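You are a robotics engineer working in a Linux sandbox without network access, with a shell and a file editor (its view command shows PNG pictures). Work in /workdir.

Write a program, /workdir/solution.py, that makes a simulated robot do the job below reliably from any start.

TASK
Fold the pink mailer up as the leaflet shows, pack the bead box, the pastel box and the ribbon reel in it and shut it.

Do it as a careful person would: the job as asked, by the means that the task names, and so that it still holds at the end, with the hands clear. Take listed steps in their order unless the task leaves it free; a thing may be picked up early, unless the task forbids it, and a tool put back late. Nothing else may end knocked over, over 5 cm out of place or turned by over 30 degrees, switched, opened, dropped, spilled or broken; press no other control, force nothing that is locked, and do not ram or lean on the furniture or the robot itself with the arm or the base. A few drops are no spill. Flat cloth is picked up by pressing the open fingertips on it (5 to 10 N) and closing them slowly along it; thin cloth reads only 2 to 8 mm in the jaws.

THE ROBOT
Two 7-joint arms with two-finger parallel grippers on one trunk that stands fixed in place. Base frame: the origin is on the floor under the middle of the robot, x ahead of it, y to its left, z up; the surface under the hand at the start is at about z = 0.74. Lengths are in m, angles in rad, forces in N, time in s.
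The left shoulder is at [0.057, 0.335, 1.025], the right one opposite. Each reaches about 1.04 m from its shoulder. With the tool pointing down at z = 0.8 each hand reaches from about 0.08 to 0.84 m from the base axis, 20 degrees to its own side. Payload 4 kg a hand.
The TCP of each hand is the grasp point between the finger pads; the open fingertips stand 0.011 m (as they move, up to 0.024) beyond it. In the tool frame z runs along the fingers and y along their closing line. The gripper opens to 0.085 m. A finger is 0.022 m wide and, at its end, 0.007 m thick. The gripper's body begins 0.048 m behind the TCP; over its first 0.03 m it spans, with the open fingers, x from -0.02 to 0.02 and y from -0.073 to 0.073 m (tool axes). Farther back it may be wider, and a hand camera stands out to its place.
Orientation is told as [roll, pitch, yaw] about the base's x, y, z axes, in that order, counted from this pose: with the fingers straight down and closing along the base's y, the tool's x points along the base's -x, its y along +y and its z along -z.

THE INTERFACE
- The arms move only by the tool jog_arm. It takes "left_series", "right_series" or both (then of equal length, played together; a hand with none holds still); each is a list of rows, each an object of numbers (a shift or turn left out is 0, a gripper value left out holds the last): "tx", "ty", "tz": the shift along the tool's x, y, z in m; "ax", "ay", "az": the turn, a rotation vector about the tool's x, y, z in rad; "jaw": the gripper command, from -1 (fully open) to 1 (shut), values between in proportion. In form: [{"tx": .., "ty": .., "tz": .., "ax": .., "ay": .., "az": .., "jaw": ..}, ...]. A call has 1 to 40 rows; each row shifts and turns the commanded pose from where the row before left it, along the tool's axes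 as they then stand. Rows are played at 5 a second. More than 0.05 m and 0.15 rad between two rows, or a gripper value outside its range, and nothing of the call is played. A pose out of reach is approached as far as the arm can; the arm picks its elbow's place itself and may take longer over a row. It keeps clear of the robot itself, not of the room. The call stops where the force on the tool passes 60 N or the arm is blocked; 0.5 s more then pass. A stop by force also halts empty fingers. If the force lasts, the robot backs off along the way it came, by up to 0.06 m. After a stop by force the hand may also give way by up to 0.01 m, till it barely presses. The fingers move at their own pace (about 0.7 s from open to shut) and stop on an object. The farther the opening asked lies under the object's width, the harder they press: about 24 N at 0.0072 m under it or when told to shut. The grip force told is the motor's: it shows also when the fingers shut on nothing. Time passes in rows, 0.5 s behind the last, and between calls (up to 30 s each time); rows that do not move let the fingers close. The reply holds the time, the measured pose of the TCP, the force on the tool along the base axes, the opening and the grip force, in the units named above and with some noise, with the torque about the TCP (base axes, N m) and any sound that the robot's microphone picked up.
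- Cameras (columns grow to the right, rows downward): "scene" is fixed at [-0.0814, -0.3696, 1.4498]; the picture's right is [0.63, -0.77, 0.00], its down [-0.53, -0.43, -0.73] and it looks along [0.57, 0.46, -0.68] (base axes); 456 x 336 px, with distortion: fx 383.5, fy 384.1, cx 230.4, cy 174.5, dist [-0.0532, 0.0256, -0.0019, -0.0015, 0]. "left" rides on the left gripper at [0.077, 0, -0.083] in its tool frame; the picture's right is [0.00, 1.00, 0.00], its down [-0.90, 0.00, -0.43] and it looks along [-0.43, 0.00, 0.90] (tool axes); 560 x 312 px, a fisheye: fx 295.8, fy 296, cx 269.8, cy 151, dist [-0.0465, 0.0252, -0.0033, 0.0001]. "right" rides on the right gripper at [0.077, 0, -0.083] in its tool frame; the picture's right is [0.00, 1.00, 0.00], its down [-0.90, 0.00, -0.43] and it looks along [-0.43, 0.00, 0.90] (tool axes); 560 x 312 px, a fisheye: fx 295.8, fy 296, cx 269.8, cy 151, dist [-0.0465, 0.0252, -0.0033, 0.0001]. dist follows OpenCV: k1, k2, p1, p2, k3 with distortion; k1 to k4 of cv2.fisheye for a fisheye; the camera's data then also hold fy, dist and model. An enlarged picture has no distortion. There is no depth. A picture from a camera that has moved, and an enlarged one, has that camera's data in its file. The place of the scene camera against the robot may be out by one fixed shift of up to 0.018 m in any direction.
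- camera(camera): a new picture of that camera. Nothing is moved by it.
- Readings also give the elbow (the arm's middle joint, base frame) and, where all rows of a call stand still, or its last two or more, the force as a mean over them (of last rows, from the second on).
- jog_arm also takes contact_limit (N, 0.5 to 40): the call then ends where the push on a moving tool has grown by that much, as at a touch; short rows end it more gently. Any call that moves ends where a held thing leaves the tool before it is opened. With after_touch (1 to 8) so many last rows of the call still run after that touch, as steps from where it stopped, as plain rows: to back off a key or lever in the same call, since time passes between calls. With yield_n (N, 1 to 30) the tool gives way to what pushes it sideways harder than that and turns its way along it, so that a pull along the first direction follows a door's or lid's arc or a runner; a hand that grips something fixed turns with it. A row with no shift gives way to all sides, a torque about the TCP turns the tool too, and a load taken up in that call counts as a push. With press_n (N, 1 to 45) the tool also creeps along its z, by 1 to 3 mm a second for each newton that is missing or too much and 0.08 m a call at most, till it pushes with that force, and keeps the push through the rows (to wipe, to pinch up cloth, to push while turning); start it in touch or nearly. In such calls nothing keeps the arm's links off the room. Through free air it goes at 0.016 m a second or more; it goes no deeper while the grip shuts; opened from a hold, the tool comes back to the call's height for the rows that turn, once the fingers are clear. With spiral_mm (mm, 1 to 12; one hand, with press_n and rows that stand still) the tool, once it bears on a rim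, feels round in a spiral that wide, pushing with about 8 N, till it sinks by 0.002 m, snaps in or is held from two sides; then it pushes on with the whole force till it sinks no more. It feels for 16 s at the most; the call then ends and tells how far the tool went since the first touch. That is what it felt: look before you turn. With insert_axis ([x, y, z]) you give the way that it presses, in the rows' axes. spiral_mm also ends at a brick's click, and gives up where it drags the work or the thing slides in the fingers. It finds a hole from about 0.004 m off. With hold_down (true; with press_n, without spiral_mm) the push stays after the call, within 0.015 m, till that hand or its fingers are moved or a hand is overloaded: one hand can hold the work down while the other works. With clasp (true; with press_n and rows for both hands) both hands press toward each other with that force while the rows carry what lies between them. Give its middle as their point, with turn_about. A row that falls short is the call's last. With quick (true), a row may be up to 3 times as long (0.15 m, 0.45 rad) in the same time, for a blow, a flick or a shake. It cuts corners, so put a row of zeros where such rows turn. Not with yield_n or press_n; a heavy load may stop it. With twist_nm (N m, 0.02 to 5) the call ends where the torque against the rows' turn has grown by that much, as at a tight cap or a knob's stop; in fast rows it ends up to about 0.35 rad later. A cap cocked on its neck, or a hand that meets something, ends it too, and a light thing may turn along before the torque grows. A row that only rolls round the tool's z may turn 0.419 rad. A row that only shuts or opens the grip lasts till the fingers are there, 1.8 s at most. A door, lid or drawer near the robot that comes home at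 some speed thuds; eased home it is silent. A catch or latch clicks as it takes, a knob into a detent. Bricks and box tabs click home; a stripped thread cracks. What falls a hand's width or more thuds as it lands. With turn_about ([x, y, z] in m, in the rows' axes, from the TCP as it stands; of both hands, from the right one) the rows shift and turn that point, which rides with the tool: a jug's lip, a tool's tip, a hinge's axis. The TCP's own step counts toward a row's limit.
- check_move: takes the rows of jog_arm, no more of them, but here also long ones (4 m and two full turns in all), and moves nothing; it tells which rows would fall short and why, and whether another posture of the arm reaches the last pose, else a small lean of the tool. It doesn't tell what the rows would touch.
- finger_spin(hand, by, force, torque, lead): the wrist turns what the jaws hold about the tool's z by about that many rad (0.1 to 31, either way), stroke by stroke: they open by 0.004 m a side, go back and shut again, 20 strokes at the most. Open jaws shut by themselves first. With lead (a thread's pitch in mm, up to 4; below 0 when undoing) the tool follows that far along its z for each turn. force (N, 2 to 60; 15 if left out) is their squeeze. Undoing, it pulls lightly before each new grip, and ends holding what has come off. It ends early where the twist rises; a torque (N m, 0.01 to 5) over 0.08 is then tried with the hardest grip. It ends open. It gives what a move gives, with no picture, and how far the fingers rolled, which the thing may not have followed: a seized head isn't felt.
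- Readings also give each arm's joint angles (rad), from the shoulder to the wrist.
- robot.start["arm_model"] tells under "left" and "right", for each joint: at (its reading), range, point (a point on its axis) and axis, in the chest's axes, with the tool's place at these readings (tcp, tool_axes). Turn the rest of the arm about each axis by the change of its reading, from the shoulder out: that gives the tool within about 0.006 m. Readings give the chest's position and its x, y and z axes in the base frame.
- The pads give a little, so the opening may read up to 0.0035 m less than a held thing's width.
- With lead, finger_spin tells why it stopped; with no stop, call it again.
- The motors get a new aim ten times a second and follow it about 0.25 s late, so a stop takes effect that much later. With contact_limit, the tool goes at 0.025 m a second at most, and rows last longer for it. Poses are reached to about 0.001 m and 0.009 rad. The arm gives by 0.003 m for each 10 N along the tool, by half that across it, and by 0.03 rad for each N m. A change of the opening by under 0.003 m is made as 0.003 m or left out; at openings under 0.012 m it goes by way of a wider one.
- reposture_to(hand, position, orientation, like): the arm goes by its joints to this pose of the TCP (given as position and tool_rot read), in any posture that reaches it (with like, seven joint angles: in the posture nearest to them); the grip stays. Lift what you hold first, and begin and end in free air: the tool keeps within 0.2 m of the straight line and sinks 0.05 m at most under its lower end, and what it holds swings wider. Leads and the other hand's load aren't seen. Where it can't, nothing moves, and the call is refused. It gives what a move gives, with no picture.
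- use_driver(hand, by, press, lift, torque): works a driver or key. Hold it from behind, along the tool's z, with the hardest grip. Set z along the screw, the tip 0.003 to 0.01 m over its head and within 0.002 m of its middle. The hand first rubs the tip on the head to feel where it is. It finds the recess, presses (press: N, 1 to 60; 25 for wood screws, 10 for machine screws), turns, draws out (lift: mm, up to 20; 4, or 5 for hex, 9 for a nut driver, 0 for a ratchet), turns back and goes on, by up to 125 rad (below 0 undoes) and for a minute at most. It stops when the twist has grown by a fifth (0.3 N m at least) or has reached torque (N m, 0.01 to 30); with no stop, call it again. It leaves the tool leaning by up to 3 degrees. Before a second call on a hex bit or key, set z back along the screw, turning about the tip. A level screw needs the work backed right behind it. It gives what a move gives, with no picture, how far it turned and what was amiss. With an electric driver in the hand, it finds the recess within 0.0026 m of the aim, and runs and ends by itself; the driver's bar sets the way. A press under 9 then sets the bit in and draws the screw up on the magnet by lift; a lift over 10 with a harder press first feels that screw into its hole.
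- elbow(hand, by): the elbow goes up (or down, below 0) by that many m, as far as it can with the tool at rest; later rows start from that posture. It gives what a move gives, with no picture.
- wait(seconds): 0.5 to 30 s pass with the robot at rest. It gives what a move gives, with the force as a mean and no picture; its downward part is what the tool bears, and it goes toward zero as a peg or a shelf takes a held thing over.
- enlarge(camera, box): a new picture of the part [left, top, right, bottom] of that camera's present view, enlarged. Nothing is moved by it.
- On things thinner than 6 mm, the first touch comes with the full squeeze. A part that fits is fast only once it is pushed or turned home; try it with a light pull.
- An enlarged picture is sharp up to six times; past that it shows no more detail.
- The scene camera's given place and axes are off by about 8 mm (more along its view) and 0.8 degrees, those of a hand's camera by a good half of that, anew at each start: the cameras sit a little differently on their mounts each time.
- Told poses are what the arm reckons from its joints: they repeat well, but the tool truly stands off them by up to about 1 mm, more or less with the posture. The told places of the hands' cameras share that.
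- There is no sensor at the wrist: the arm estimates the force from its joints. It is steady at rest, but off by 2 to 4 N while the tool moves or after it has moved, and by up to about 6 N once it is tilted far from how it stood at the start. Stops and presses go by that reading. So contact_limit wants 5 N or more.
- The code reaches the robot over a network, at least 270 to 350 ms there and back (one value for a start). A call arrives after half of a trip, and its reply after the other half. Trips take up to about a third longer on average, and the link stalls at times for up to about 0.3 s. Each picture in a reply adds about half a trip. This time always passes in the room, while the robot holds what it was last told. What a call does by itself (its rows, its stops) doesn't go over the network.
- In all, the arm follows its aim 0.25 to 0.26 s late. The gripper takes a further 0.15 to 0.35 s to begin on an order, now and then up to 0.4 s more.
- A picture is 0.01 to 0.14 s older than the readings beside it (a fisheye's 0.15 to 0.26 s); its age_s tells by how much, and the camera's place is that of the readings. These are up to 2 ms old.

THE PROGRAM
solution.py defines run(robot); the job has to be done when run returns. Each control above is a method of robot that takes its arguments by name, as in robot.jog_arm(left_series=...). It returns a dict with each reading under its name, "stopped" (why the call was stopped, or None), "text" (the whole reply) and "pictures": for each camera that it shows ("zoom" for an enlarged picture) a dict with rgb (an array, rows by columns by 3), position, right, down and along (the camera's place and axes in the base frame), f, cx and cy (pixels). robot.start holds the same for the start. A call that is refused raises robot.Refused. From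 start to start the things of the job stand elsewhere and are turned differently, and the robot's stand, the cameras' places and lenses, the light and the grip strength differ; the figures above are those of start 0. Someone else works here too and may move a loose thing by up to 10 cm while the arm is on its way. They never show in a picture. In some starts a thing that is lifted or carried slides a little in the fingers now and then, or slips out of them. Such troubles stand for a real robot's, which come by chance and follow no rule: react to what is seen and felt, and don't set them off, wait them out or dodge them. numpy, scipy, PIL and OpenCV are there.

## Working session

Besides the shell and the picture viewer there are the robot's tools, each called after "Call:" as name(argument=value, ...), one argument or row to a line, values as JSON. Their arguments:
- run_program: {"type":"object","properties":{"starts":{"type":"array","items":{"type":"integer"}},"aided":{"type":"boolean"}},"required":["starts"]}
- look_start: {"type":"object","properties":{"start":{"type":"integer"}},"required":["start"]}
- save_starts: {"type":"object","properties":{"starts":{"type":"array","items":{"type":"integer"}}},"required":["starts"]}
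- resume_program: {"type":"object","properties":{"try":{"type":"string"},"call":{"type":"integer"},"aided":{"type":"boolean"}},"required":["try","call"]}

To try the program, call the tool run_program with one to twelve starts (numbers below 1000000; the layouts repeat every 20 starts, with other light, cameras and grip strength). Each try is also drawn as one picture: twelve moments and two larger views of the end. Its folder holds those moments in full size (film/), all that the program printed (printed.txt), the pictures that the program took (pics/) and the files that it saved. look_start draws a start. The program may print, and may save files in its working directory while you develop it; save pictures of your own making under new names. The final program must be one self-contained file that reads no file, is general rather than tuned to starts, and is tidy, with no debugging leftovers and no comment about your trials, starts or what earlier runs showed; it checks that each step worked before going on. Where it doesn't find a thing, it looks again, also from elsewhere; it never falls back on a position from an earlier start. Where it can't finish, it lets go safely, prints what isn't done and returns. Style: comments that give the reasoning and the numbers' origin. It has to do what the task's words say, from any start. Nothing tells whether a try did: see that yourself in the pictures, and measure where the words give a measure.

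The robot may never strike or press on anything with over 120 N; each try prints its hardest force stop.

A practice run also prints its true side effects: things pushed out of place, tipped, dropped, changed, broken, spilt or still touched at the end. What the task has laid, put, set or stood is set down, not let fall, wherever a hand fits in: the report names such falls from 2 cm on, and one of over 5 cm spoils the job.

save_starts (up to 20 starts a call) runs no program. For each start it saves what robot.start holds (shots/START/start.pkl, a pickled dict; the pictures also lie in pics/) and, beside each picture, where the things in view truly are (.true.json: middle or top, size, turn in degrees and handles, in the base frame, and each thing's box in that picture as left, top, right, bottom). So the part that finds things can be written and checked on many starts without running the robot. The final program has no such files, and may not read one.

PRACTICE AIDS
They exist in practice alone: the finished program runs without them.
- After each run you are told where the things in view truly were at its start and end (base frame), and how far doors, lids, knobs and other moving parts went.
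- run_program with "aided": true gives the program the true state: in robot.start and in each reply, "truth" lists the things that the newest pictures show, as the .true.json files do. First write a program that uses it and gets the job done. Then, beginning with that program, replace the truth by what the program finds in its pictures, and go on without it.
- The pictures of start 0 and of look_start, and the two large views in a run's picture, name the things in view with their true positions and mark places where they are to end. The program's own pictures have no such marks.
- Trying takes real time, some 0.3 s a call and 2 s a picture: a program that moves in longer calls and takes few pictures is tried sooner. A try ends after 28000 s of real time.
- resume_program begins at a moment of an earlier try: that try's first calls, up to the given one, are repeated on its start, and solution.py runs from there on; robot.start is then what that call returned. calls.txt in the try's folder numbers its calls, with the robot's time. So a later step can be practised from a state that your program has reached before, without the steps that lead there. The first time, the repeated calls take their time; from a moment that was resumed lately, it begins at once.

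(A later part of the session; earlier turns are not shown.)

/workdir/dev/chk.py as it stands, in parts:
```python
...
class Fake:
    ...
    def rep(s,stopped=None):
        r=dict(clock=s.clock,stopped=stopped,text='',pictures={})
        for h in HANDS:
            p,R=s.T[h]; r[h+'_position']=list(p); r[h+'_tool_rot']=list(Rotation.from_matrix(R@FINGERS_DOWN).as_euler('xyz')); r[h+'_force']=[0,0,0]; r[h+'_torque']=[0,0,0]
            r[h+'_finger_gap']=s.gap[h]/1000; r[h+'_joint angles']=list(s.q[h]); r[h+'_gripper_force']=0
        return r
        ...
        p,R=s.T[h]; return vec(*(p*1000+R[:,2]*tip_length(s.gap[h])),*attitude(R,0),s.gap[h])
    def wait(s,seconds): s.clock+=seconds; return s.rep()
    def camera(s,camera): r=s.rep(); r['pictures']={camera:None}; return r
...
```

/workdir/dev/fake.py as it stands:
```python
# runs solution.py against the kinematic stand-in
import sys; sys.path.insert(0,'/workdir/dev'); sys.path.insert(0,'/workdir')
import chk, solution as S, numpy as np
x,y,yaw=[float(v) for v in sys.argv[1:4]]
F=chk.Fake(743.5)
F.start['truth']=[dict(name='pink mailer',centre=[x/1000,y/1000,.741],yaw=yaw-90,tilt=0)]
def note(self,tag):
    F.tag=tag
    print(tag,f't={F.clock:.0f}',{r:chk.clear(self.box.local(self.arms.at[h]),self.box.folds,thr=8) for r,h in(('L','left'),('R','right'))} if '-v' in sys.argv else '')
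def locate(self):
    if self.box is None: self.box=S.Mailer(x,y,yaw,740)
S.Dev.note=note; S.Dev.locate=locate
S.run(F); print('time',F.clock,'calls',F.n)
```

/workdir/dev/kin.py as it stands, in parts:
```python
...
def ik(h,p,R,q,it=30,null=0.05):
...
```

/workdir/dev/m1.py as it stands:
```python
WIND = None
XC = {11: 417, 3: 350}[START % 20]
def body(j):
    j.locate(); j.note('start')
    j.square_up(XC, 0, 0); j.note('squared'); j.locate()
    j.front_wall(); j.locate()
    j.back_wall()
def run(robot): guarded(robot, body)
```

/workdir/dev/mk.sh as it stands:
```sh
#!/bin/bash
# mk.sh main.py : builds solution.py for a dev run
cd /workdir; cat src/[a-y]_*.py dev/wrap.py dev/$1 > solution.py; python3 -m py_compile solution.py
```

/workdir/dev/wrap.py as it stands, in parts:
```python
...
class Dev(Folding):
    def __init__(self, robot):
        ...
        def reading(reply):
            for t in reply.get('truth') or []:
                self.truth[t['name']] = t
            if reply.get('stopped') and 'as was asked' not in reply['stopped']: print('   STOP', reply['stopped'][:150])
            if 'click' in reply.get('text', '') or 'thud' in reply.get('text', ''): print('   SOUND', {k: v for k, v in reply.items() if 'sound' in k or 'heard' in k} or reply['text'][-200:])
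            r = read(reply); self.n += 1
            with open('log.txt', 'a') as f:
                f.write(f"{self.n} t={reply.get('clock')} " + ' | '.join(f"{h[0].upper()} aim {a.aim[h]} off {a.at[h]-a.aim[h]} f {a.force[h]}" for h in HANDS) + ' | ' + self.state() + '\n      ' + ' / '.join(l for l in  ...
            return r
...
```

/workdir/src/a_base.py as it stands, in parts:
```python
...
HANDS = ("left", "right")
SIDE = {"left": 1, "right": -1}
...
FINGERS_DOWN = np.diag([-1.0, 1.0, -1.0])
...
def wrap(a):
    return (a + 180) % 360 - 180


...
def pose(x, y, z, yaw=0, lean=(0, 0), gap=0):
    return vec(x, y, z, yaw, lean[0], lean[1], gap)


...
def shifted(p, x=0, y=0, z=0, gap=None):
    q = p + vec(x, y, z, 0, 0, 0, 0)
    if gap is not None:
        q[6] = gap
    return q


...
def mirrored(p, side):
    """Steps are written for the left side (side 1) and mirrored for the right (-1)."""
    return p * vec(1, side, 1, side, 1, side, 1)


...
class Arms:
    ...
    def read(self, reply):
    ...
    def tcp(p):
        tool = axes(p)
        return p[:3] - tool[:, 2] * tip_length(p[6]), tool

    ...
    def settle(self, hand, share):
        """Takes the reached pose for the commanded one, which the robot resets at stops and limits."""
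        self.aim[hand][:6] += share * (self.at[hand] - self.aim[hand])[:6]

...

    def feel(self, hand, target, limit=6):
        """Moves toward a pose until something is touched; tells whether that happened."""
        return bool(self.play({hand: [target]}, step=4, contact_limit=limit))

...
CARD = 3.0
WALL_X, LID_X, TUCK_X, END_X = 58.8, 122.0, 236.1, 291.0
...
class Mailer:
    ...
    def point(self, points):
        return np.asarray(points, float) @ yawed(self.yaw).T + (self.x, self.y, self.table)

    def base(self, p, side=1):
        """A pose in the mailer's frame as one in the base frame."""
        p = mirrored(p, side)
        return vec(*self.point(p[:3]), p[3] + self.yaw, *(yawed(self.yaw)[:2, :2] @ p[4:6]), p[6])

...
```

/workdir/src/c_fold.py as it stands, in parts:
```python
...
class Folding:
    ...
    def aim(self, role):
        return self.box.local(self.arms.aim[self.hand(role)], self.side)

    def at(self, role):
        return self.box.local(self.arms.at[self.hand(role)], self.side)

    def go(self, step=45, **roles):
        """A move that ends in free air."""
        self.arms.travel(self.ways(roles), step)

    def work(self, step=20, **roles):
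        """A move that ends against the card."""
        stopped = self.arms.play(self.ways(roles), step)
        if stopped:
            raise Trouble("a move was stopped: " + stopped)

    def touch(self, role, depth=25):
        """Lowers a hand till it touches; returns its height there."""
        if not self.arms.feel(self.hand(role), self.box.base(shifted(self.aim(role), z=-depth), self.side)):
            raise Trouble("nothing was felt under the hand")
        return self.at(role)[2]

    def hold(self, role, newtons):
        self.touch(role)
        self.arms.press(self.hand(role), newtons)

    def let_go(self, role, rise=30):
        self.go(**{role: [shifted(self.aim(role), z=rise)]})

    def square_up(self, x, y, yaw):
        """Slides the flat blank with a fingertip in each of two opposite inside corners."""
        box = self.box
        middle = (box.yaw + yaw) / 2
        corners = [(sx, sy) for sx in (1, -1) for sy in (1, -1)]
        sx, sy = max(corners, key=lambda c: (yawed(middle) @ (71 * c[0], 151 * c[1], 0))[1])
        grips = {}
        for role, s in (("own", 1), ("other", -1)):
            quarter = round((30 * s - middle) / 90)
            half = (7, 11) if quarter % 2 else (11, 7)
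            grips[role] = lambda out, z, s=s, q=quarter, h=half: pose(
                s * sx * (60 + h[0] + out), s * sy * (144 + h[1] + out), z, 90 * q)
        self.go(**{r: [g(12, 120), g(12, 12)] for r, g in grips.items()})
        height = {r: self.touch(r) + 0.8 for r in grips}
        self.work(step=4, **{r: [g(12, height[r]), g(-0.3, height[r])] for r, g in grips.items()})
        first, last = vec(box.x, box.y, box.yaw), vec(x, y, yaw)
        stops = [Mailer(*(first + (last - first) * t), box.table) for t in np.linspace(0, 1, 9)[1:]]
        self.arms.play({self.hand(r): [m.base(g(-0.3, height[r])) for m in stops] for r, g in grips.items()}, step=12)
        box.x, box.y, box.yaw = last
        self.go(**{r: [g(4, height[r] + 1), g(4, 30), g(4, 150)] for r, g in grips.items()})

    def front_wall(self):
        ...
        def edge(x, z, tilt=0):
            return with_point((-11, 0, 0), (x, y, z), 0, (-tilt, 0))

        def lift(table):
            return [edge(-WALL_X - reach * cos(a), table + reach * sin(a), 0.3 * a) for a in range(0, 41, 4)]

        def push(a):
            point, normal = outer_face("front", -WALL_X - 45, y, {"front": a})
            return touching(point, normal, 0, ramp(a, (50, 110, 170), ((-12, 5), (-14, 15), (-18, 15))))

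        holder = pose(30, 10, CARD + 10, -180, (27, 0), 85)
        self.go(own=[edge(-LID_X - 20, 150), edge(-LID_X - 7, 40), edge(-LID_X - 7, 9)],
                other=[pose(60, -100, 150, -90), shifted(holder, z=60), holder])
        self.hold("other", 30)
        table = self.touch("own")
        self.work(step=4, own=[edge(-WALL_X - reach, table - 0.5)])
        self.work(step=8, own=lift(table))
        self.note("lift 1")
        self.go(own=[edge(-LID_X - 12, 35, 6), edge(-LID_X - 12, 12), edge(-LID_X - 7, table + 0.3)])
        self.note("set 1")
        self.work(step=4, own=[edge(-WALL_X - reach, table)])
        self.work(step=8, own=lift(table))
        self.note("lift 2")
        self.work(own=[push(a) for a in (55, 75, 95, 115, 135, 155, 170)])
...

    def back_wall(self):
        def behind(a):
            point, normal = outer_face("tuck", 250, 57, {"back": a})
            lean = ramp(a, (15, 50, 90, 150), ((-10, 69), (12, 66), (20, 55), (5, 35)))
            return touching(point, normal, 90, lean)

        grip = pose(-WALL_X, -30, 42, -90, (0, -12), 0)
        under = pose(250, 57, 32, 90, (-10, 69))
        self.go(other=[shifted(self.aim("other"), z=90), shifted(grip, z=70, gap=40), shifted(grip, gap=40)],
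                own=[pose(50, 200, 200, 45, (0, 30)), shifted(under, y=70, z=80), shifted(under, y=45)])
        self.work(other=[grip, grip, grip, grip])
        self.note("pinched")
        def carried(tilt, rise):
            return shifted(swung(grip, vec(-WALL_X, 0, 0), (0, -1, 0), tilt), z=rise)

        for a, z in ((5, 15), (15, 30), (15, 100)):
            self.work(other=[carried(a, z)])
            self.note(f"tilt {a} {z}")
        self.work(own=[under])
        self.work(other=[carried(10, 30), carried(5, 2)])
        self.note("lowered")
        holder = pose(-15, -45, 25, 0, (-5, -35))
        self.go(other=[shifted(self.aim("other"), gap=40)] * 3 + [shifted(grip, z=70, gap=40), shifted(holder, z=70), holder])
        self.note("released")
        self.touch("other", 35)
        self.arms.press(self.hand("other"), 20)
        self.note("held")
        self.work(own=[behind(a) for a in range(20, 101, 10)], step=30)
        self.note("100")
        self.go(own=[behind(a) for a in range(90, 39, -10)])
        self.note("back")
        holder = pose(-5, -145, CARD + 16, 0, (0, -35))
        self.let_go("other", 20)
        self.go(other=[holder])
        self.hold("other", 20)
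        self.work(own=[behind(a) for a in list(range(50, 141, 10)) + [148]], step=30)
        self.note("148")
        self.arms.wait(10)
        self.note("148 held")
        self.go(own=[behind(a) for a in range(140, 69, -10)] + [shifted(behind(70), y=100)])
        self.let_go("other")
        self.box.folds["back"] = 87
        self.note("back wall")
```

```bash
cd /workdir; python3 - <<'E'
s=open('src/a_base.py').read()
s=s.replace('''    def feel(self, hand''','''    def straighten(self, hand, p):
        """Goes to a pose in the usual elbow-up posture, with the wrist wound as the yaw says."""
        position, tool = self.tcp(shifted(p, gap=self.at[hand][6]))
        like = [-0.5, 0.5, -0.85, 1.5, 0.35, 1.25, float(2.7 - np.radians(SIDE[hand] * p[3]))]
        reply = self.robot.reposture_to(
            hand=hand, position=[float(c) / 1000 for c in position], like=like,
            orientation=[float(c) for c in Rotation.from_matrix(tool @ FINGERS_DOWN).as_euler("xyz")])
        self.aim[hand][:6] = p[:6]
        self.read(reply)
        self.settle(hand, 0.4)

    def feel(self, hand''')
open('src/a_base.py','w').write(s)
s=open('src/c_fold.py').read()
s=s.replace("self.touch(r) + 0.8 for","self.touch(r) - 0.5 for")
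s=s.replace("self.work(step=4, **{r: [g(12, height[r]), g(-0.3, height[r])]","self.work(step=3, **{r: [g(12, height[r]), g(0.6, height[r])]")
s=s.replace("m.base(g(-0.3, height[r])) for m in stops] for r, g in grips.items()}, step=12)","m.base(g(0.6, height[r])) for m in stops] for r, g in grips.items()}, step=5)")
s=s.replace("holder = pose(30, 10, CARD + 10, -180, (27, 0), 85)","holder = pose(42, y, CARD + 14, -90, (33, 0))")
s=s.replace('self.hold("other", 30)','self.hold("other", 28)')
s=s.replace('''    def square_up(''','''    def home(self):
        for h in HANDS:
            self.arms.straighten(h, mirrored(pose(450, 250, 1000, 30), SIDE[h]))

    def square_up(''')
open('src/c_fold.py','w').write(s)
s=open('dev/chk.py').read()
s=s.replace("    def wait(s,seconds)","""    def reposture_to(s,hand,position,orientation,like):
        s.T[hand]=(np.array(position),Rotation.from_euler('xyz',orientation).as_matrix()@FINGERS_DOWN); s.q[hand],e,er=kin.ik(hand,*s.T[hand],np.array(like),it=40,null=0); s.clock+=2; s.n+=1
        if e>1e-3: print('  reposture fails',hand)
        return s.rep()
    def wait(s,seconds)""")
open('dev/chk.py','w').write(s)
s=open('dev/wrap.py').read()
s=s.replace("""f {a.force[h]}" for""","""f {a.force[h]} q {np.round(reply.get(h+'_joint angles', 0), 1)}" for""").replace("('left_', 'right_',","('left_', 'right_', 'left joints', 'right joints',")
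open('dev/wrap.py','w').write(s)
E
sed -i "s/    j.square_up(XC/    j.home(); j.square_up(XC/; s/^WIND = None/WIND = dict(left=0, right=0)/; s/3: 350}/3: 350, 0: 417}/" dev/m1.py; dev/mk.sh m1.py; python3 dev/fake.py 406 41 8 | grep -E "call|repos"
```

```text
  call 21 front: low 15
  call 26 tilt 15 100: low 15
time 97.90000000000043 calls 39
```

Call:
run_program(
  starts=[11,3],
  aided=true,
)

```text
start 11: the program ran to its end; ended at 103 s after 44 calls; force stops 0; side effects: none; picture: runs/022_start11/film.png
truly, at the start (base frame, m): pink mailer middle [0.406, 0.041, 0.741], turned -82.0 degrees; bead box middle [0.427, -0.313, 0.749], turned 42.0 degrees; pink mailer inside top [0.41, 0.041, 0.743], turned -82.0 degrees; pastel box middle [0.556, 0.334, 0.748], turned -3.0 degrees; ribbon reel middle [0.589, -0.267, 0.749], turned 51.0 degrees; pink mailer left back ear middle [0.479, 0.168, 0.741], turned to 0.0 degrees (shut 90.0, open 0.0); pink mailer left lid wing middle [0.57, 0.169, 0.741], turned to 0.0 degrees (shut 90.0, open 0.0); pink mailer left outer wall middle [0.389, 0.165, 0.741], turned to -0.0 degrees (shut 90.0, open 0.0); pink mailer left wall top middle [0.385, 0.199, 0.741], turned to 0.0 degrees (shut 90.0, open 0.0); pink mailer left inner wall middle [0.38, 0.233, 0.741], turned to 0.0 degrees (shut 90.0, open 0.0); pink mailer back wall middle [0.495, 0.053, 0.741], turned to -0.0 degrees (shut 90.0, open 0.0); pink mailer lid middle [0.584, 0.064, 0.741], turned to -0.0 degrees (shut 90.0, open 0.0); pink mailer tuck flap middle [0.668, 0.076, 0.741], turned to -0.0 degrees (shut 90.0, open 0.0); pink mailer right inner wall middle [0.431, -0.152, 0.741], turned to 0.0 degrees (shut 90.0, open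 0.0); pink mailer left front ear middle [0.302, 0.144, 0.741], turned to -0.0 degrees (shut 90.0, open 0.0); pink mailer right wall top middle [0.427, -0.118, 0.741], turned to 0.0 degrees (shut 90.0, open 0.0)
truly, at the end (base frame, m): pink mailer middle [0.421, 0.001, 0.742], turned -90.0 degrees; bead box middle [0.427, -0.313, 0.749], turned 42.0 degrees; pink mailer inside top [0.425, 0.001, 0.743], turned -90.0 degrees; pastel box middle [0.556, 0.334, 0.748], turned -3.0 degrees; ribbon reel middle [0.589, -0.267, 0.749], turned 51.0 degrees; pink mailer right wall top middle [0.421, -0.159, 0.742], turned to 1.0 degrees (shut 90.0, open 0.0); pink mailer right outer wall middle [0.421, -0.124, 0.742], turned to -0.0 degrees (shut 90.0, open 0.0); pink mailer right inner wall middle [0.421, -0.194, 0.742], turned to -0.0 degrees (shut 90.0, open 0.0); pink mailer right front ear middle [0.344, -0.111, 0.77], turned to -33.9 degrees (shut 90.0, open 0.0); pink mailer right back ear middle [0.51, -0.116, 0.742], turned to 0.0 degrees (shut 90.0, open 0.0); pink mailer front wall middle [0.359, 0.001, 0.773], turned to 84.1 degrees (shut 90.0, open 0.0); pink mailer back wall middle [0.512, 0.001, 0.742], turned to -0.0 degrees (shut 90.0, open 0.0); pink mailer right lid wing middle [0.601, -0.105, 0.742], turned to 0.0 degrees (shut 90.0, open 0.0); pink mailer left lid wing middle [0.601, 0.106, 0.742], turned to 0.2 degrees (shut 90.0, open 0.0); pink mailer left back ear middle [0.51, 0.117, 0.742], turned to 0.2 degrees (shut 90.0, open 0.0); pink mailer left inner wall middle [0.421, 0.195, 0.742], turned to -0.0 degrees (shut 90.0, open 0.0)
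truly, parts that move: pink mailer left back ear turns from 90 (shut) to 0 (open) degrees: 0 at the start, 0 to 0.2 on the way, 0.2 at the end; pink mailer left lid wing turns from 90 (shut) to 0 (open) degrees: 0 at the start, 0 to 0.2 on the way, 0.2 at the end; pink mailer left outer wall turns from 90 (shut) to 0 (open) degrees: -0 at the start, -0 to 0.5 on the way, 0.1 at the end; pink mailer left wall top turns from 90 (shut) to 0 (open) degrees: 0 at the start, 0 to 0 on the way, -0 at the end; pink mailer left inner wall turns from 90 (shut) to 0 (open) degrees: 0 at the start, 0 to 0 on the way, -0 at the end; pink mailer back wall turns from 90 (shut) to 0 (open) degrees: -0 at the start, -0.1 to 1.3 on the way, -0 at the end; pink mailer lid turns from 90 (shut) to 0 (open) degrees: -0 at the start, -0.1 to 0.6 on the way, 0.1 at the end; pink mailer tuck flap turns from 90 (shut) to 0 (open) degrees: -0 at the start, -0 to -0 on the way, 0 at the end
#0 start t=0.0 fL 0,0,0 fR 0,0,0 | M 406,41,0 y8 t0 | 
#8 squared t=18.7 fL 0,2,3 fR 1,2,1 | M 416,-1,1 y0 t0 | 
#14 lift 1 t=33.2 fL -12,2,5 fR 1,-3,27 | M 420,1,0 y0 t0 | FW33
#15 set 1 t=34.6 fL -0,1,2 fR 1,-3,27 | M 421,1,0 y0 t0 | FW11
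#17 lift 2 t=39.2 fL -3,1,1 fR 1,-3,27 | M 421,1,2 y0 t1 | FW38
#18 through t=41.5 fL -19,6,26 fR 2,-3,28 | M 421,1,0 y0 t0 | FW149 LFE-31 RFE-31
#22 front t=47.5 fL 0,2,2 fR -1,0,2 | M 421,1,0 y0 t0 | FW84 LFE-34 RFE-70
#24 pinched t=53.5 fL 1,0,2 fR 0,0,1 | M 421,1,1 y0 t0 | FW90 LFE-34 RFE-34
#25 tilt 5 15 t=54.4 fL 0,0,1 fR 2,0,-0 | M 421,0,13 y0 t3 | FW82 LFE-34 RFE-34
#26 tilt 15 30 t=55.6 fL 0,0,1 fR -1,1,1 | M 421,1,25 y0 t5 | FW70 LFE-34 RFE-34
#27 tilt 15 100 t=57.2 fL 0,0,1 fR 0,-1,0 | M 418,1,83 y0 t17 | FW58 LFE-34 RFE-34
#29 lowered t=60.6 fL 2,2,2 fR -1,-1,1 | M 421,0,2 y0 t1 | FW84 LFE-34 RFE-34
#30 released t=65.2 fL 2,1,2 fR 0,1,1 | M 421,1,1 y0 t0 | FW84 LFE-34 RFE-34
#32 held t=68.7 fL 2,1,2 fR -4,-4,21 | M 421,1,0 y0 t0 | FW84 LFE-34 RFE-34
#33 100 t=72.9 fL 2,1,2 fR -3,-4,21 | M 421,1,0 y0 t0 | FW84 LFE-34 RFE-34
#34 back t=75.0 fL 1,0,2 fR -3,-4,19 | M 421,1,0 y0 t0 | FW84 LFE-34 RFE-34
#40 148 t=86.7 fL 2,1,2 fR -2,-2,21 | M 421,1,1 y0 t0 | FW84 LFE-34 RFE-34
#41 148 held t=97.6 fL 2,1,2 fR -2,-2,21 | M 421,1,1 y0 t0 | FW84 LFE-34 RFE-34
#44 back wall t=102.7 fL 1,-1,2 fR -1,0,1 | M 421,1,1 y0 t0 | FW84 LFE-34 RFE-34

start 3: the program ran to its end; ended at 115 s after 44 calls; force stops 0; side effects: none; picture: runs/022_start3/film.png
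truly, at the start (base frame, m): pink mailer middle [0.367, -0.047, 0.741], turned -91.0 degrees; bead box middle [0.429, -0.339, 0.749], turned -127.0 degrees; pink mailer inside top [0.371, -0.047, 0.743], turned -91.0 degrees; pastel box middle [0.508, 0.242, 0.748], turned 124.0 degrees; ribbon reel middle [0.54, -0.253, 0.749], turned -97.0 degrees; pink mailer left lid wing middle [0.549, 0.055, 0.741], turned to 0.0 degrees (shut 90.0, open 0.0); pink mailer left back ear middle [0.458, 0.067, 0.741], turned to 0.0 degrees (shut 90.0, open 0.0); pink mailer left inner wall middle [0.371, 0.147, 0.741], turned to 0.0 degrees (shut 90.0, open 0.0); pink mailer left wall top middle [0.37, 0.113, 0.741], turned to 0.0 degrees (shut 90.0, open 0.0); pink mailer left outer wall middle [0.369, 0.078, 0.741], turned to -0.0 degrees (shut 90.0, open 0.0); pink mailer right inner wall middle [0.363, -0.241, 0.741], turned to 0.0 degrees (shut 90.0, open 0.0); pink mailer lid middle [0.546, -0.05, 0.741], turned to -0.0 degrees (shut 90.0, open 0.0); pink mailer right wall top middle [0.364, -0.207, 0.741], turned to 0.0 degrees (shut 90.0, open 0.0); pink mailer back wall middle [0.458, -0.049, 0.741], turned to -0.0 degrees (shut 90.0, open 0.0); pink mailer right back ear middle [0.454, -0.165, 0.741], turned to 0.0 degrees (shut 90.0, open 0.0); pink mailer right outer wall middle [0.365, -0.172, 0.741], turned to -0.0 degrees (shut 90.0, open 0.0)
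truly, at the end (base frame, m): pink mailer middle [0.358, 0.001, 0.742], turned -90.0 degrees; bead box middle [0.429, -0.339, 0.749], turned -127.0 degrees; pink mailer inside top [0.362, 0.001, 0.743], turned -90.0 degrees; pastel box middle [0.508, 0.242, 0.748], turned 124.0 degrees; ribbon reel middle [0.54, -0.253, 0.749], turned -97.0 degrees; pink mailer right wall top middle [0.358, -0.158, 0.742], turned to 0.8 degrees (shut 90.0, open 0.0); pink mailer right outer wall middle [0.358, -0.124, 0.741], turned to -0.0 degrees (shut 90.0, open 0.0); pink mailer right inner wall middle [0.358, -0.193, 0.742], turned to -0.0 degrees (shut 90.0, open 0.0); pink mailer right front ear middle [0.281, -0.11, 0.77], turned to -35.1 degrees (shut 90.0, open 0.0); pink mailer right back ear middle [0.447, -0.115, 0.742], turned to 0.2 degrees (shut 90.0, open 0.0); pink mailer front wall middle [0.295, 0.001, 0.773], turned to 84.0 degrees (shut 90.0, open 0.0); pink mailer back wall middle [0.448, 0.002, 0.741], turned to 0.0 degrees (shut 90.0, open 0.0); pink mailer right lid wing middle [0.538, -0.104, 0.742], turned to 0.0 degrees (shut 90.0, open 0.0); pink mailer left lid wing middle [0.538, 0.107, 0.742], turned to 0.0 degrees (shut 90.0, open 0.0); pink mailer left back ear middle [0.447, 0.118, 0.742], turned to 0.1 degrees (shut 90.0, open 0.0); pink mailer left wall top middle [0.357, 0.161, 0.742], turned to -0.0 degrees (shut 90.0, open 0.0)
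truly, parts that move: pink mailer left lid wing turns from 90 (shut) to 0 (open) degrees: 0 at the start, 0 to 0 on the way, 0 at the end; pink mailer left back ear turns from 90 (shut) to 0 (open) degrees: 0 at the start, 0 to 0.1 on the way, 0.1 at the end; pink mailer left inner wall turns from 90 (shut) to 0 (open) degrees: 0 at the start, 0 to 0 on the way, -0 at the end; pink mailer left wall top turns from 90 (shut) to 0 (open) degrees: 0 at the start, 0 to 0 on the way, -0 at the end; pink mailer left outer wall turns from 90 (shut) to 0 (open) degrees: -0 at the start, -0 to 0.6 on the way, 0 at the end; pink mailer right inner wall turns from 90 (shut) to 0 (open) degrees: 0 at the start, 0 to 0 on the way, -0 at the end; pink mailer lid turns from 90 (shut) to 0 (open) degrees: -0 at the start, -0.1 to 0.5 on the way, 0.1 at the end; pink mailer right wall top turns from 90 (shut) to 0 (open) degrees: 0 at the start, 0 to 0.8 on the way, 0.8 at the end
#0 start t=0.0 fL 0,0,0 fR 0,0,0 | M 367,-47,0 y-1 t0 | 
#8 squared t=25.0 fL 1,-0,1 fR 1,1,0 | M 352,0,1 y0 t0 | 
#14 lift 1 t=39.9 fL -11,0,3 fR 0,-3,28 | M 357,1,0 y0 t0 | FW34
#15 set 1 t=41.4 fL 1,-2,1 fR 0,-3,28 | M 357,1,0 y0 t0 | FW11
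#17 lift 2 t=46.2 fL -4,-1,-0 fR 1,-3,28 | M 357,1,2 y0 t1 | FW37
#18 through t=49.0 fL -16,3,26 fR 1,-3,27 | M 357,1,0 y0 t0 | FW151 LFE-36 RFE-36
#22 front t=56.1 fL 0,-1,1 fR -0,2,1 | M 357,1,1 y0 t0 | FW86 LFE-35 RFE-71
#24 pinched t=63.1 fL 1,-2,-0 fR 0,-0,0 | M 357,1,1 y0 t0 | FW90 LFE-35 RFE-35
#25 tilt 5 15 t=64.2 fL 0,-3,-0 fR -0,1,1 | M 357,1,13 y0 t3 | FW82 LFE-35 RFE-35
#26 tilt 15 30 t=65.5 fL 0,-2,0 fR 0,-1,0 | M 357,1,25 y0 t5 | FW70 LFE-35 RFE-35
#27 tilt 15 100 t=67.2 fL 0,-2,-0 fR -0,-1,-1 | M 354,1,83 y0 t17 | FW58 LFE-35 RFE-35
#29 lowered t=70.8 fL 0,-2,-1 fR -0,-0,1 | M 358,2,1 y0 t1 | FW84 LFE-35 RFE-35
#30 released t=75.5 fL 1,-1,-1 fR -1,0,2 | M 358,1,1 y0 t0 | FW84 LFE-35 RFE-35
#32 held t=79.3 fL 1,-2,-0 fR -3,-3,20 | M 358,1,0 y0 t0 | FW84 LFE-35 RFE-35
#33 100 t=84.3 fL 0,-1,-1 fR -2,-3,21 | M 358,1,0 y0 t0 | FW84 LFE-35 RFE-35
#34 back t=86.5 fL 0,-2,-1 fR -2,-2,20 | M 358,1,0 y0 t0 | FW84 LFE-35 RFE-35
#40 148 t=98.7 fL 1,-1,1 fR -0,-2,20 | M 358,2,0 y0 t0 | FW84 LFE-35 RFE-35
#41 148 held t=109.5 fL 1,-1,0 fR -0,-2,19 | M 358,2,0 y0 t0 | FW84 LFE-35 RFE-35
#44 back wall t=115.0 fL 0,-2,-1 fR -0,0,2 | M 358,1,1 y0 t0 | FW84 LFE-35 RFE-35
```

```bash
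cd /workdir; grep -E "^(1[2-9]|2[0-4]) " runs/022_start11/log.txt | sed -E 's/ q \[[^]]*\]//g' | cut -c1-300;  ls runs/022_start11/film
```

```text
12 t=28.6 L aim [276.3  28.7 723.9   0.    0.   -0.    0. ] off [ 0.  -0.3 16.3  0.1  0.  -0.1  0. ] f [-0.7  0.4  2.8] | R aim [457.4  28.8 743.8 -90.   33.5  -0.    0. ] off [-0.   0.1  0.   0.1  0.1  0.1  0. ] f [-5.9 -6.3 27.8] | M 416,-1,0 y0 t0 | 
13 t=30.2 L aim [291.   29.  739.7   0.    0.    0.    0. ] off [-5.4 -0.2  0.8 -0.1  0.5 -0.1  0. ] f [-10.8  -0.4   6.3] | R aim [457.4  28.8 743.8 -90.   33.5  -0.    0. ] off [ 2.3  1.  -0.1  0.1 -0.3 -0.2  0. ] f [-1.5 -4.3 26.7] | M 418,0,0 y0 t0 | 
14 t=33.2 L aim [304.2  29.  773.4   0.  -12.    0.    0. ] off [-6.   0.4 -0.2 -0.3  0.9  0.1  0. ] f [-12.3   2.2   4.7] | R aim [457.4  28.8 743.8 -90.   33.5  -0.    0. ] off [ 4.3  1.5  0.1 -0.  -0.6 -0.3  0. ] f [ 1.  -3.3 26.8] | M 420,1,0 y0 t0 | FW33
15 t=34.6 L aim [276.   29.  740.5   0.    0.    0.    0. ] off [ 0.5 -0.3  0.   0.1 -0.3  0.1  0. ] f [-0.4  1.2  2.2] | R aim [457.4  28.8 743.8 -90.   33.5  -0.    0. ] off [ 4.3  1.5  0.1 -0.  -0.6 -0.3  0. ] f [ 0.7 -3.4 26.8] | M 421,1,0 y0 t0 | FW11
16 t=36.3 L aim [291.   29.  740.2   0.    0.    0.    0. ] off [-2.5  0.   0.4  0.   0.1 -0.   0. ] f [-6.1  0.2  2.5] | R aim [457.4  28.8 743.8 -90.   33.5  -0.    0. ] off [ 4.3  1.5  0.1 -0.  -0.6 -0.3  0. ] f [ 0.8 -3.4 26.8] | M 421,1,0 y0 t0 | FW11
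17 t=39.2 L aim [304.2  29.  773.4   0.  -12.    0.    0. ] off [-1.5 -0.  -0.  -0.1  0.3  0.   0. ] f [-3.4  0.6  0.6] | R aim [457.4  28.8 743.8 -90.   33.5  -0.    0. ] off [ 4.4  1.5  0.3 -0.  -0.5 -0.3  0. ] f [ 1.  -3.1 27.1] | M 421,1,2 y0 t1 | FW38
18 t=41.5 L aim [400.7  29.  754.    0.  -18.   15.    0. ] off [-8.4 -0.6 10.4 -0.3  0.2  0.5  0. ] f [-19.4   5.7  26.3] | R aim [457.4  28.8 743.8 -90.   33.5  -0.    0. ] off [ 4.5  1.5 -0.1  0.  -0.7 -0.3  0. ] f [ 1.9 -3.2 27.9] | M 421,1,0 y0 t0 | FW149 LFE-31 RFE-31
19 t=43.2 L aim [400.7  29.  754.    0.  -18.   15.    0. ] off [-3.1 -1.   4.1 -0.2  0.2  0.2  0. ] f [-8.   2.8 10.7] | R aim [457.4  28.8 743.8 -90.   33.5  -0.    0. ] off [ 4.6  1.5  0.   0.  -0.7 -0.3  0. ] f [ 1.6 -3.  27.9] | M 421,1,0 y0 t0 | FW159 LFE-70 RFE-70
20 t=45.5 L aim [327.   29.  873.6   0.  -13.   10.    0. ] off [ 0.6  0.3 -0.4  0.  -0.3  0.   0. ] f [-0.1  2.7  2.4] | R aim [457.4  28.8 743.8 -90.   33.5  -0.    0. ] off [ 4.5  1.6  0.1  0.  -0.6 -0.3  0. ] f [ 1.3 -3.  28. ] | M 421,1,0 y0 t0 | FW84 LFE-34 RFE-70
21 t=46.5 L aim [327.2  29.1 873.5   0.  -13.1  10.    0. ] off [ 0.5 -0.2 -0.2  0.   0.   0.   0. ] f [0.1 1.7 2.3] | R aim [457.4  28.8 773.8 -90.   33.5  -0.    0. ] off [ -0.4  -0.2 -17.8  -0.1  -0.4  -0.    0. ] f [0.  0.7 1.2] | M 421,1,0 y0 t0 | FW84 LFE-34 RFE-70
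22 t=47.5 L aim [327.2  29.1 873.5   0.  -13.1  10.    0. ] off [ 0.5 -0.2 -0.2  0.   0.   0.   0. ] f [0.4 1.6 2.2] | R aim [457.4  28.8 773.8 -90.   33.5  -0.    0. ] off [ 0.   0.2  1.3 -0.  -0.4 -0.1  0. ] f [-0.8  0.5  1.8] | M 421,1,0 y0 t0 | FW84 LFE-34 RFE-70
23 t=51.9 L aim [671. 103. 772.  90. -10.  69.   0.] off [ 0.8 -0.7 -1.2  0.   0.3  0.1  0. ] f [0.7 0.6 2.1] | R aim [362.2 -29.  782.  -90.    0.  -12.   40. ] off [-0.7 -0.1  0.8  0.2  0.2 -0.1  0.3] f [0.4 0.3 1.1] | M 421,1,0 y0 t0 | FW84 LFE-34 RFE-34
24 t=53.5 L aim [671.3 102.7 771.5  90.   -9.9  69.    0. ] off [ 0.3 -0.2 -0.2 -0.   0.2 -0.1  0. ] f [0.7 0.5 2.2] | R aim [362.2 -29.  782.  -90.    0.  -12.    0. ] off [-0.5  0.3 -0.5  0.2  0.  -0.1  2.9] f [0.2 0.5 0.6] | M 421,1,1 y0 t0 | FW90 LFE-34 RFE-34
00_0s.png
01_7s.png
02_19s.png
03_26s.png
04_33s.png
05_46s.png
06_52s.png
07_65s.png
08_73s.png
09_78s.png
10_98s.png
11_103s.png
```

View /workdir/runs/022_start11/film.png

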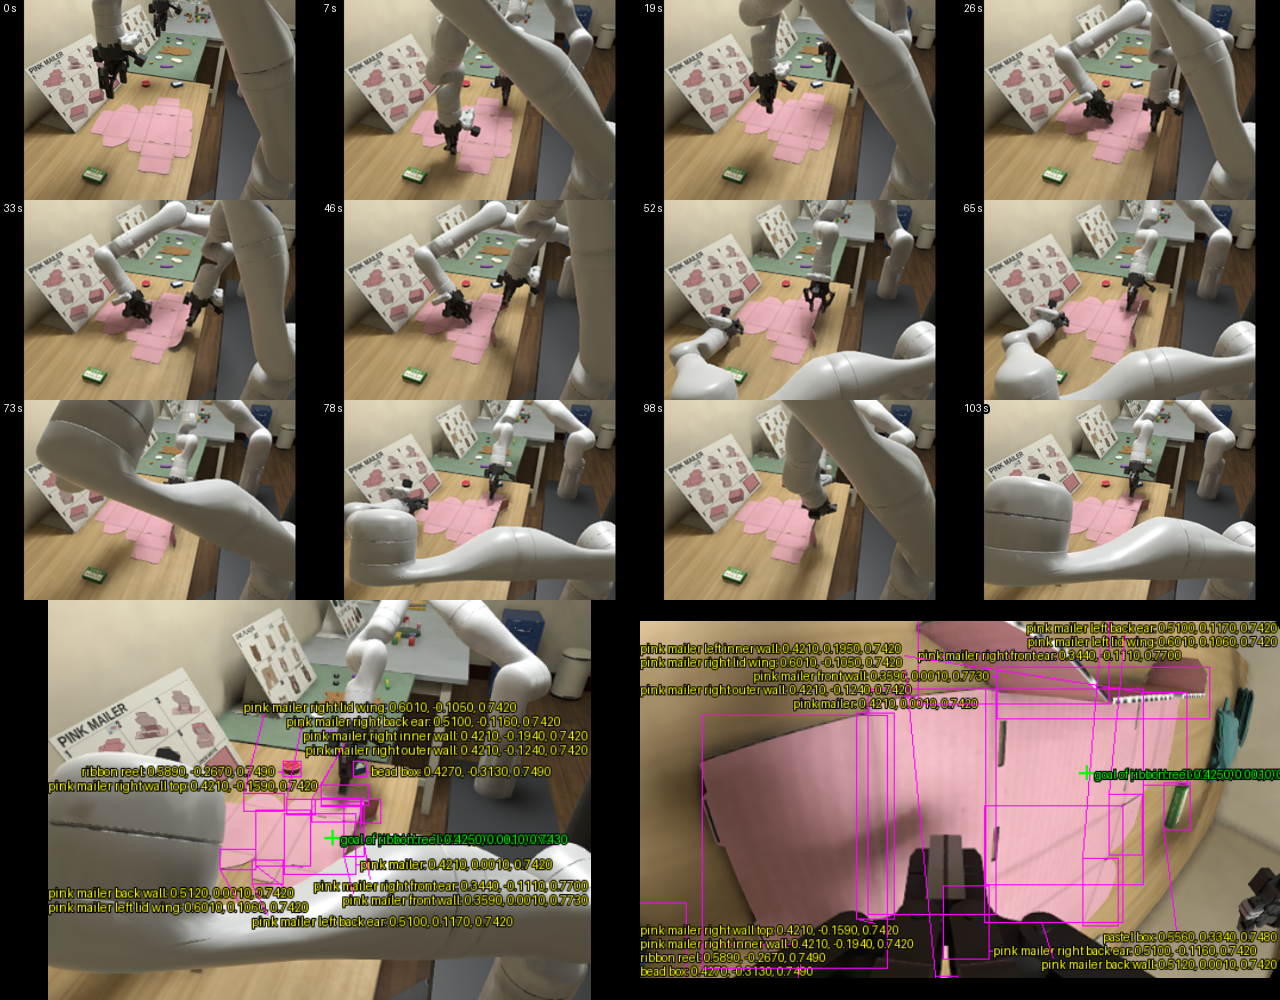

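```bash
cd /workdir; python3 - <<'E'
s=open('src/c_fold.py').read()
a=s.index('        table = self.touch("own")\n        self.work(step=4, own=[edge(-WALL_X - reach, table - 0.5)])'); b=s.index("    def back_wall(self):")
s=s[:a]+'''        held = self.at("other")
        table = self.touch("own")
        self.work(step=4, own=[edge(-WALL_X - reach, table - 0.5)])
        self.work(step=8, own=lift(table))
        self.note("lift 1")
        self.box.x, self.box.y, _ = self.box.point((self.at("other") - held)[:3])
        self.go(own=[edge(-LID_X - 12, 35, 6), edge(-LID_X - 12, 12), edge(-LID_X - 7, table + 0.3)])
        self.work(step=5, own=[edge(-WALL_X - reach, table)] + lift(table)[::2])
        self.note("lift 2")
        self.work(own=[push(a) for a in (55, 75, 95, 115, 130)])
        self.note("130")
        for a in self.FRONT:
            self.work(own=[push(a)])
            self.note(str(a))
        self.arms.wait(9)
        self.note("held")
        self.go(own=[push(a) for a in (120, 100, 80, 65)] + [shifted(push(65), x=-5, z=90)])
        self.let_go("other")
        self.box.folds["front"] = 81
        self.note("front")

'''+s[b:]
a=s.index("        under = pose(250"); b=s.index('        self.note("lowered")')
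s=s[:a]+'''        under = pose(125, 57, 32, 90, (-10, 69))
        self.go(other=[shifted(self.aim("other"), z=90), shifted(grip, x=-4, z=70, gap=40), shifted(grip, x=-4, gap=40)],
                own=[pose(50, 200, 200, 45, (0, 30)), shifted(under, y=120, z=80), shifted(under, y=110)])
        self.work(other=[shifted(grip, x=-4)] * 3 + [grip])
        self.note("pinched")
        self.work(other=[shifted(grip, z=145)])
        self.note("lifted")
        self.work(own=[under])
        self.note("under")
        self.work(own=[shifted(under, x=70), shifted(under, x=125), shifted(under, x=125)],
                  other=[shifted(grip, z=130), shifted(grip, z=70), shifted(grip, z=2)])
'''+s[b:]
s=s.replace("list(range(50, 141, 10)) + [148]]","list(range(50, 131, 10)) + [self.BACK]]")
s=s.replace("range(140, 69, -10)] + [shifted(behind(70), y=100)]","range(130, 59, -10)] + [shifted(behind(60), y=100)]")
s=s.replace('folds["back"] = 87','folds["back"] = 80')
open('src/c_fold.py','w').write(s)
E
sed -i "s/^def body(j):/Dev.FRONT = [(134, 138, 142), (138,)][VAR]; Dev.BACK = [145, 152][VAR]\ndef body(j):/" dev/m1.py; dev/mk.sh m1.py; python3 dev/fake.py 406 41 8 | grep -E "call|repos"
```

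```text
  call 23 front: low 15
  call 26 lifted: low 15
  call 27 under: low 15
time 107.90000000000049 calls 39
```

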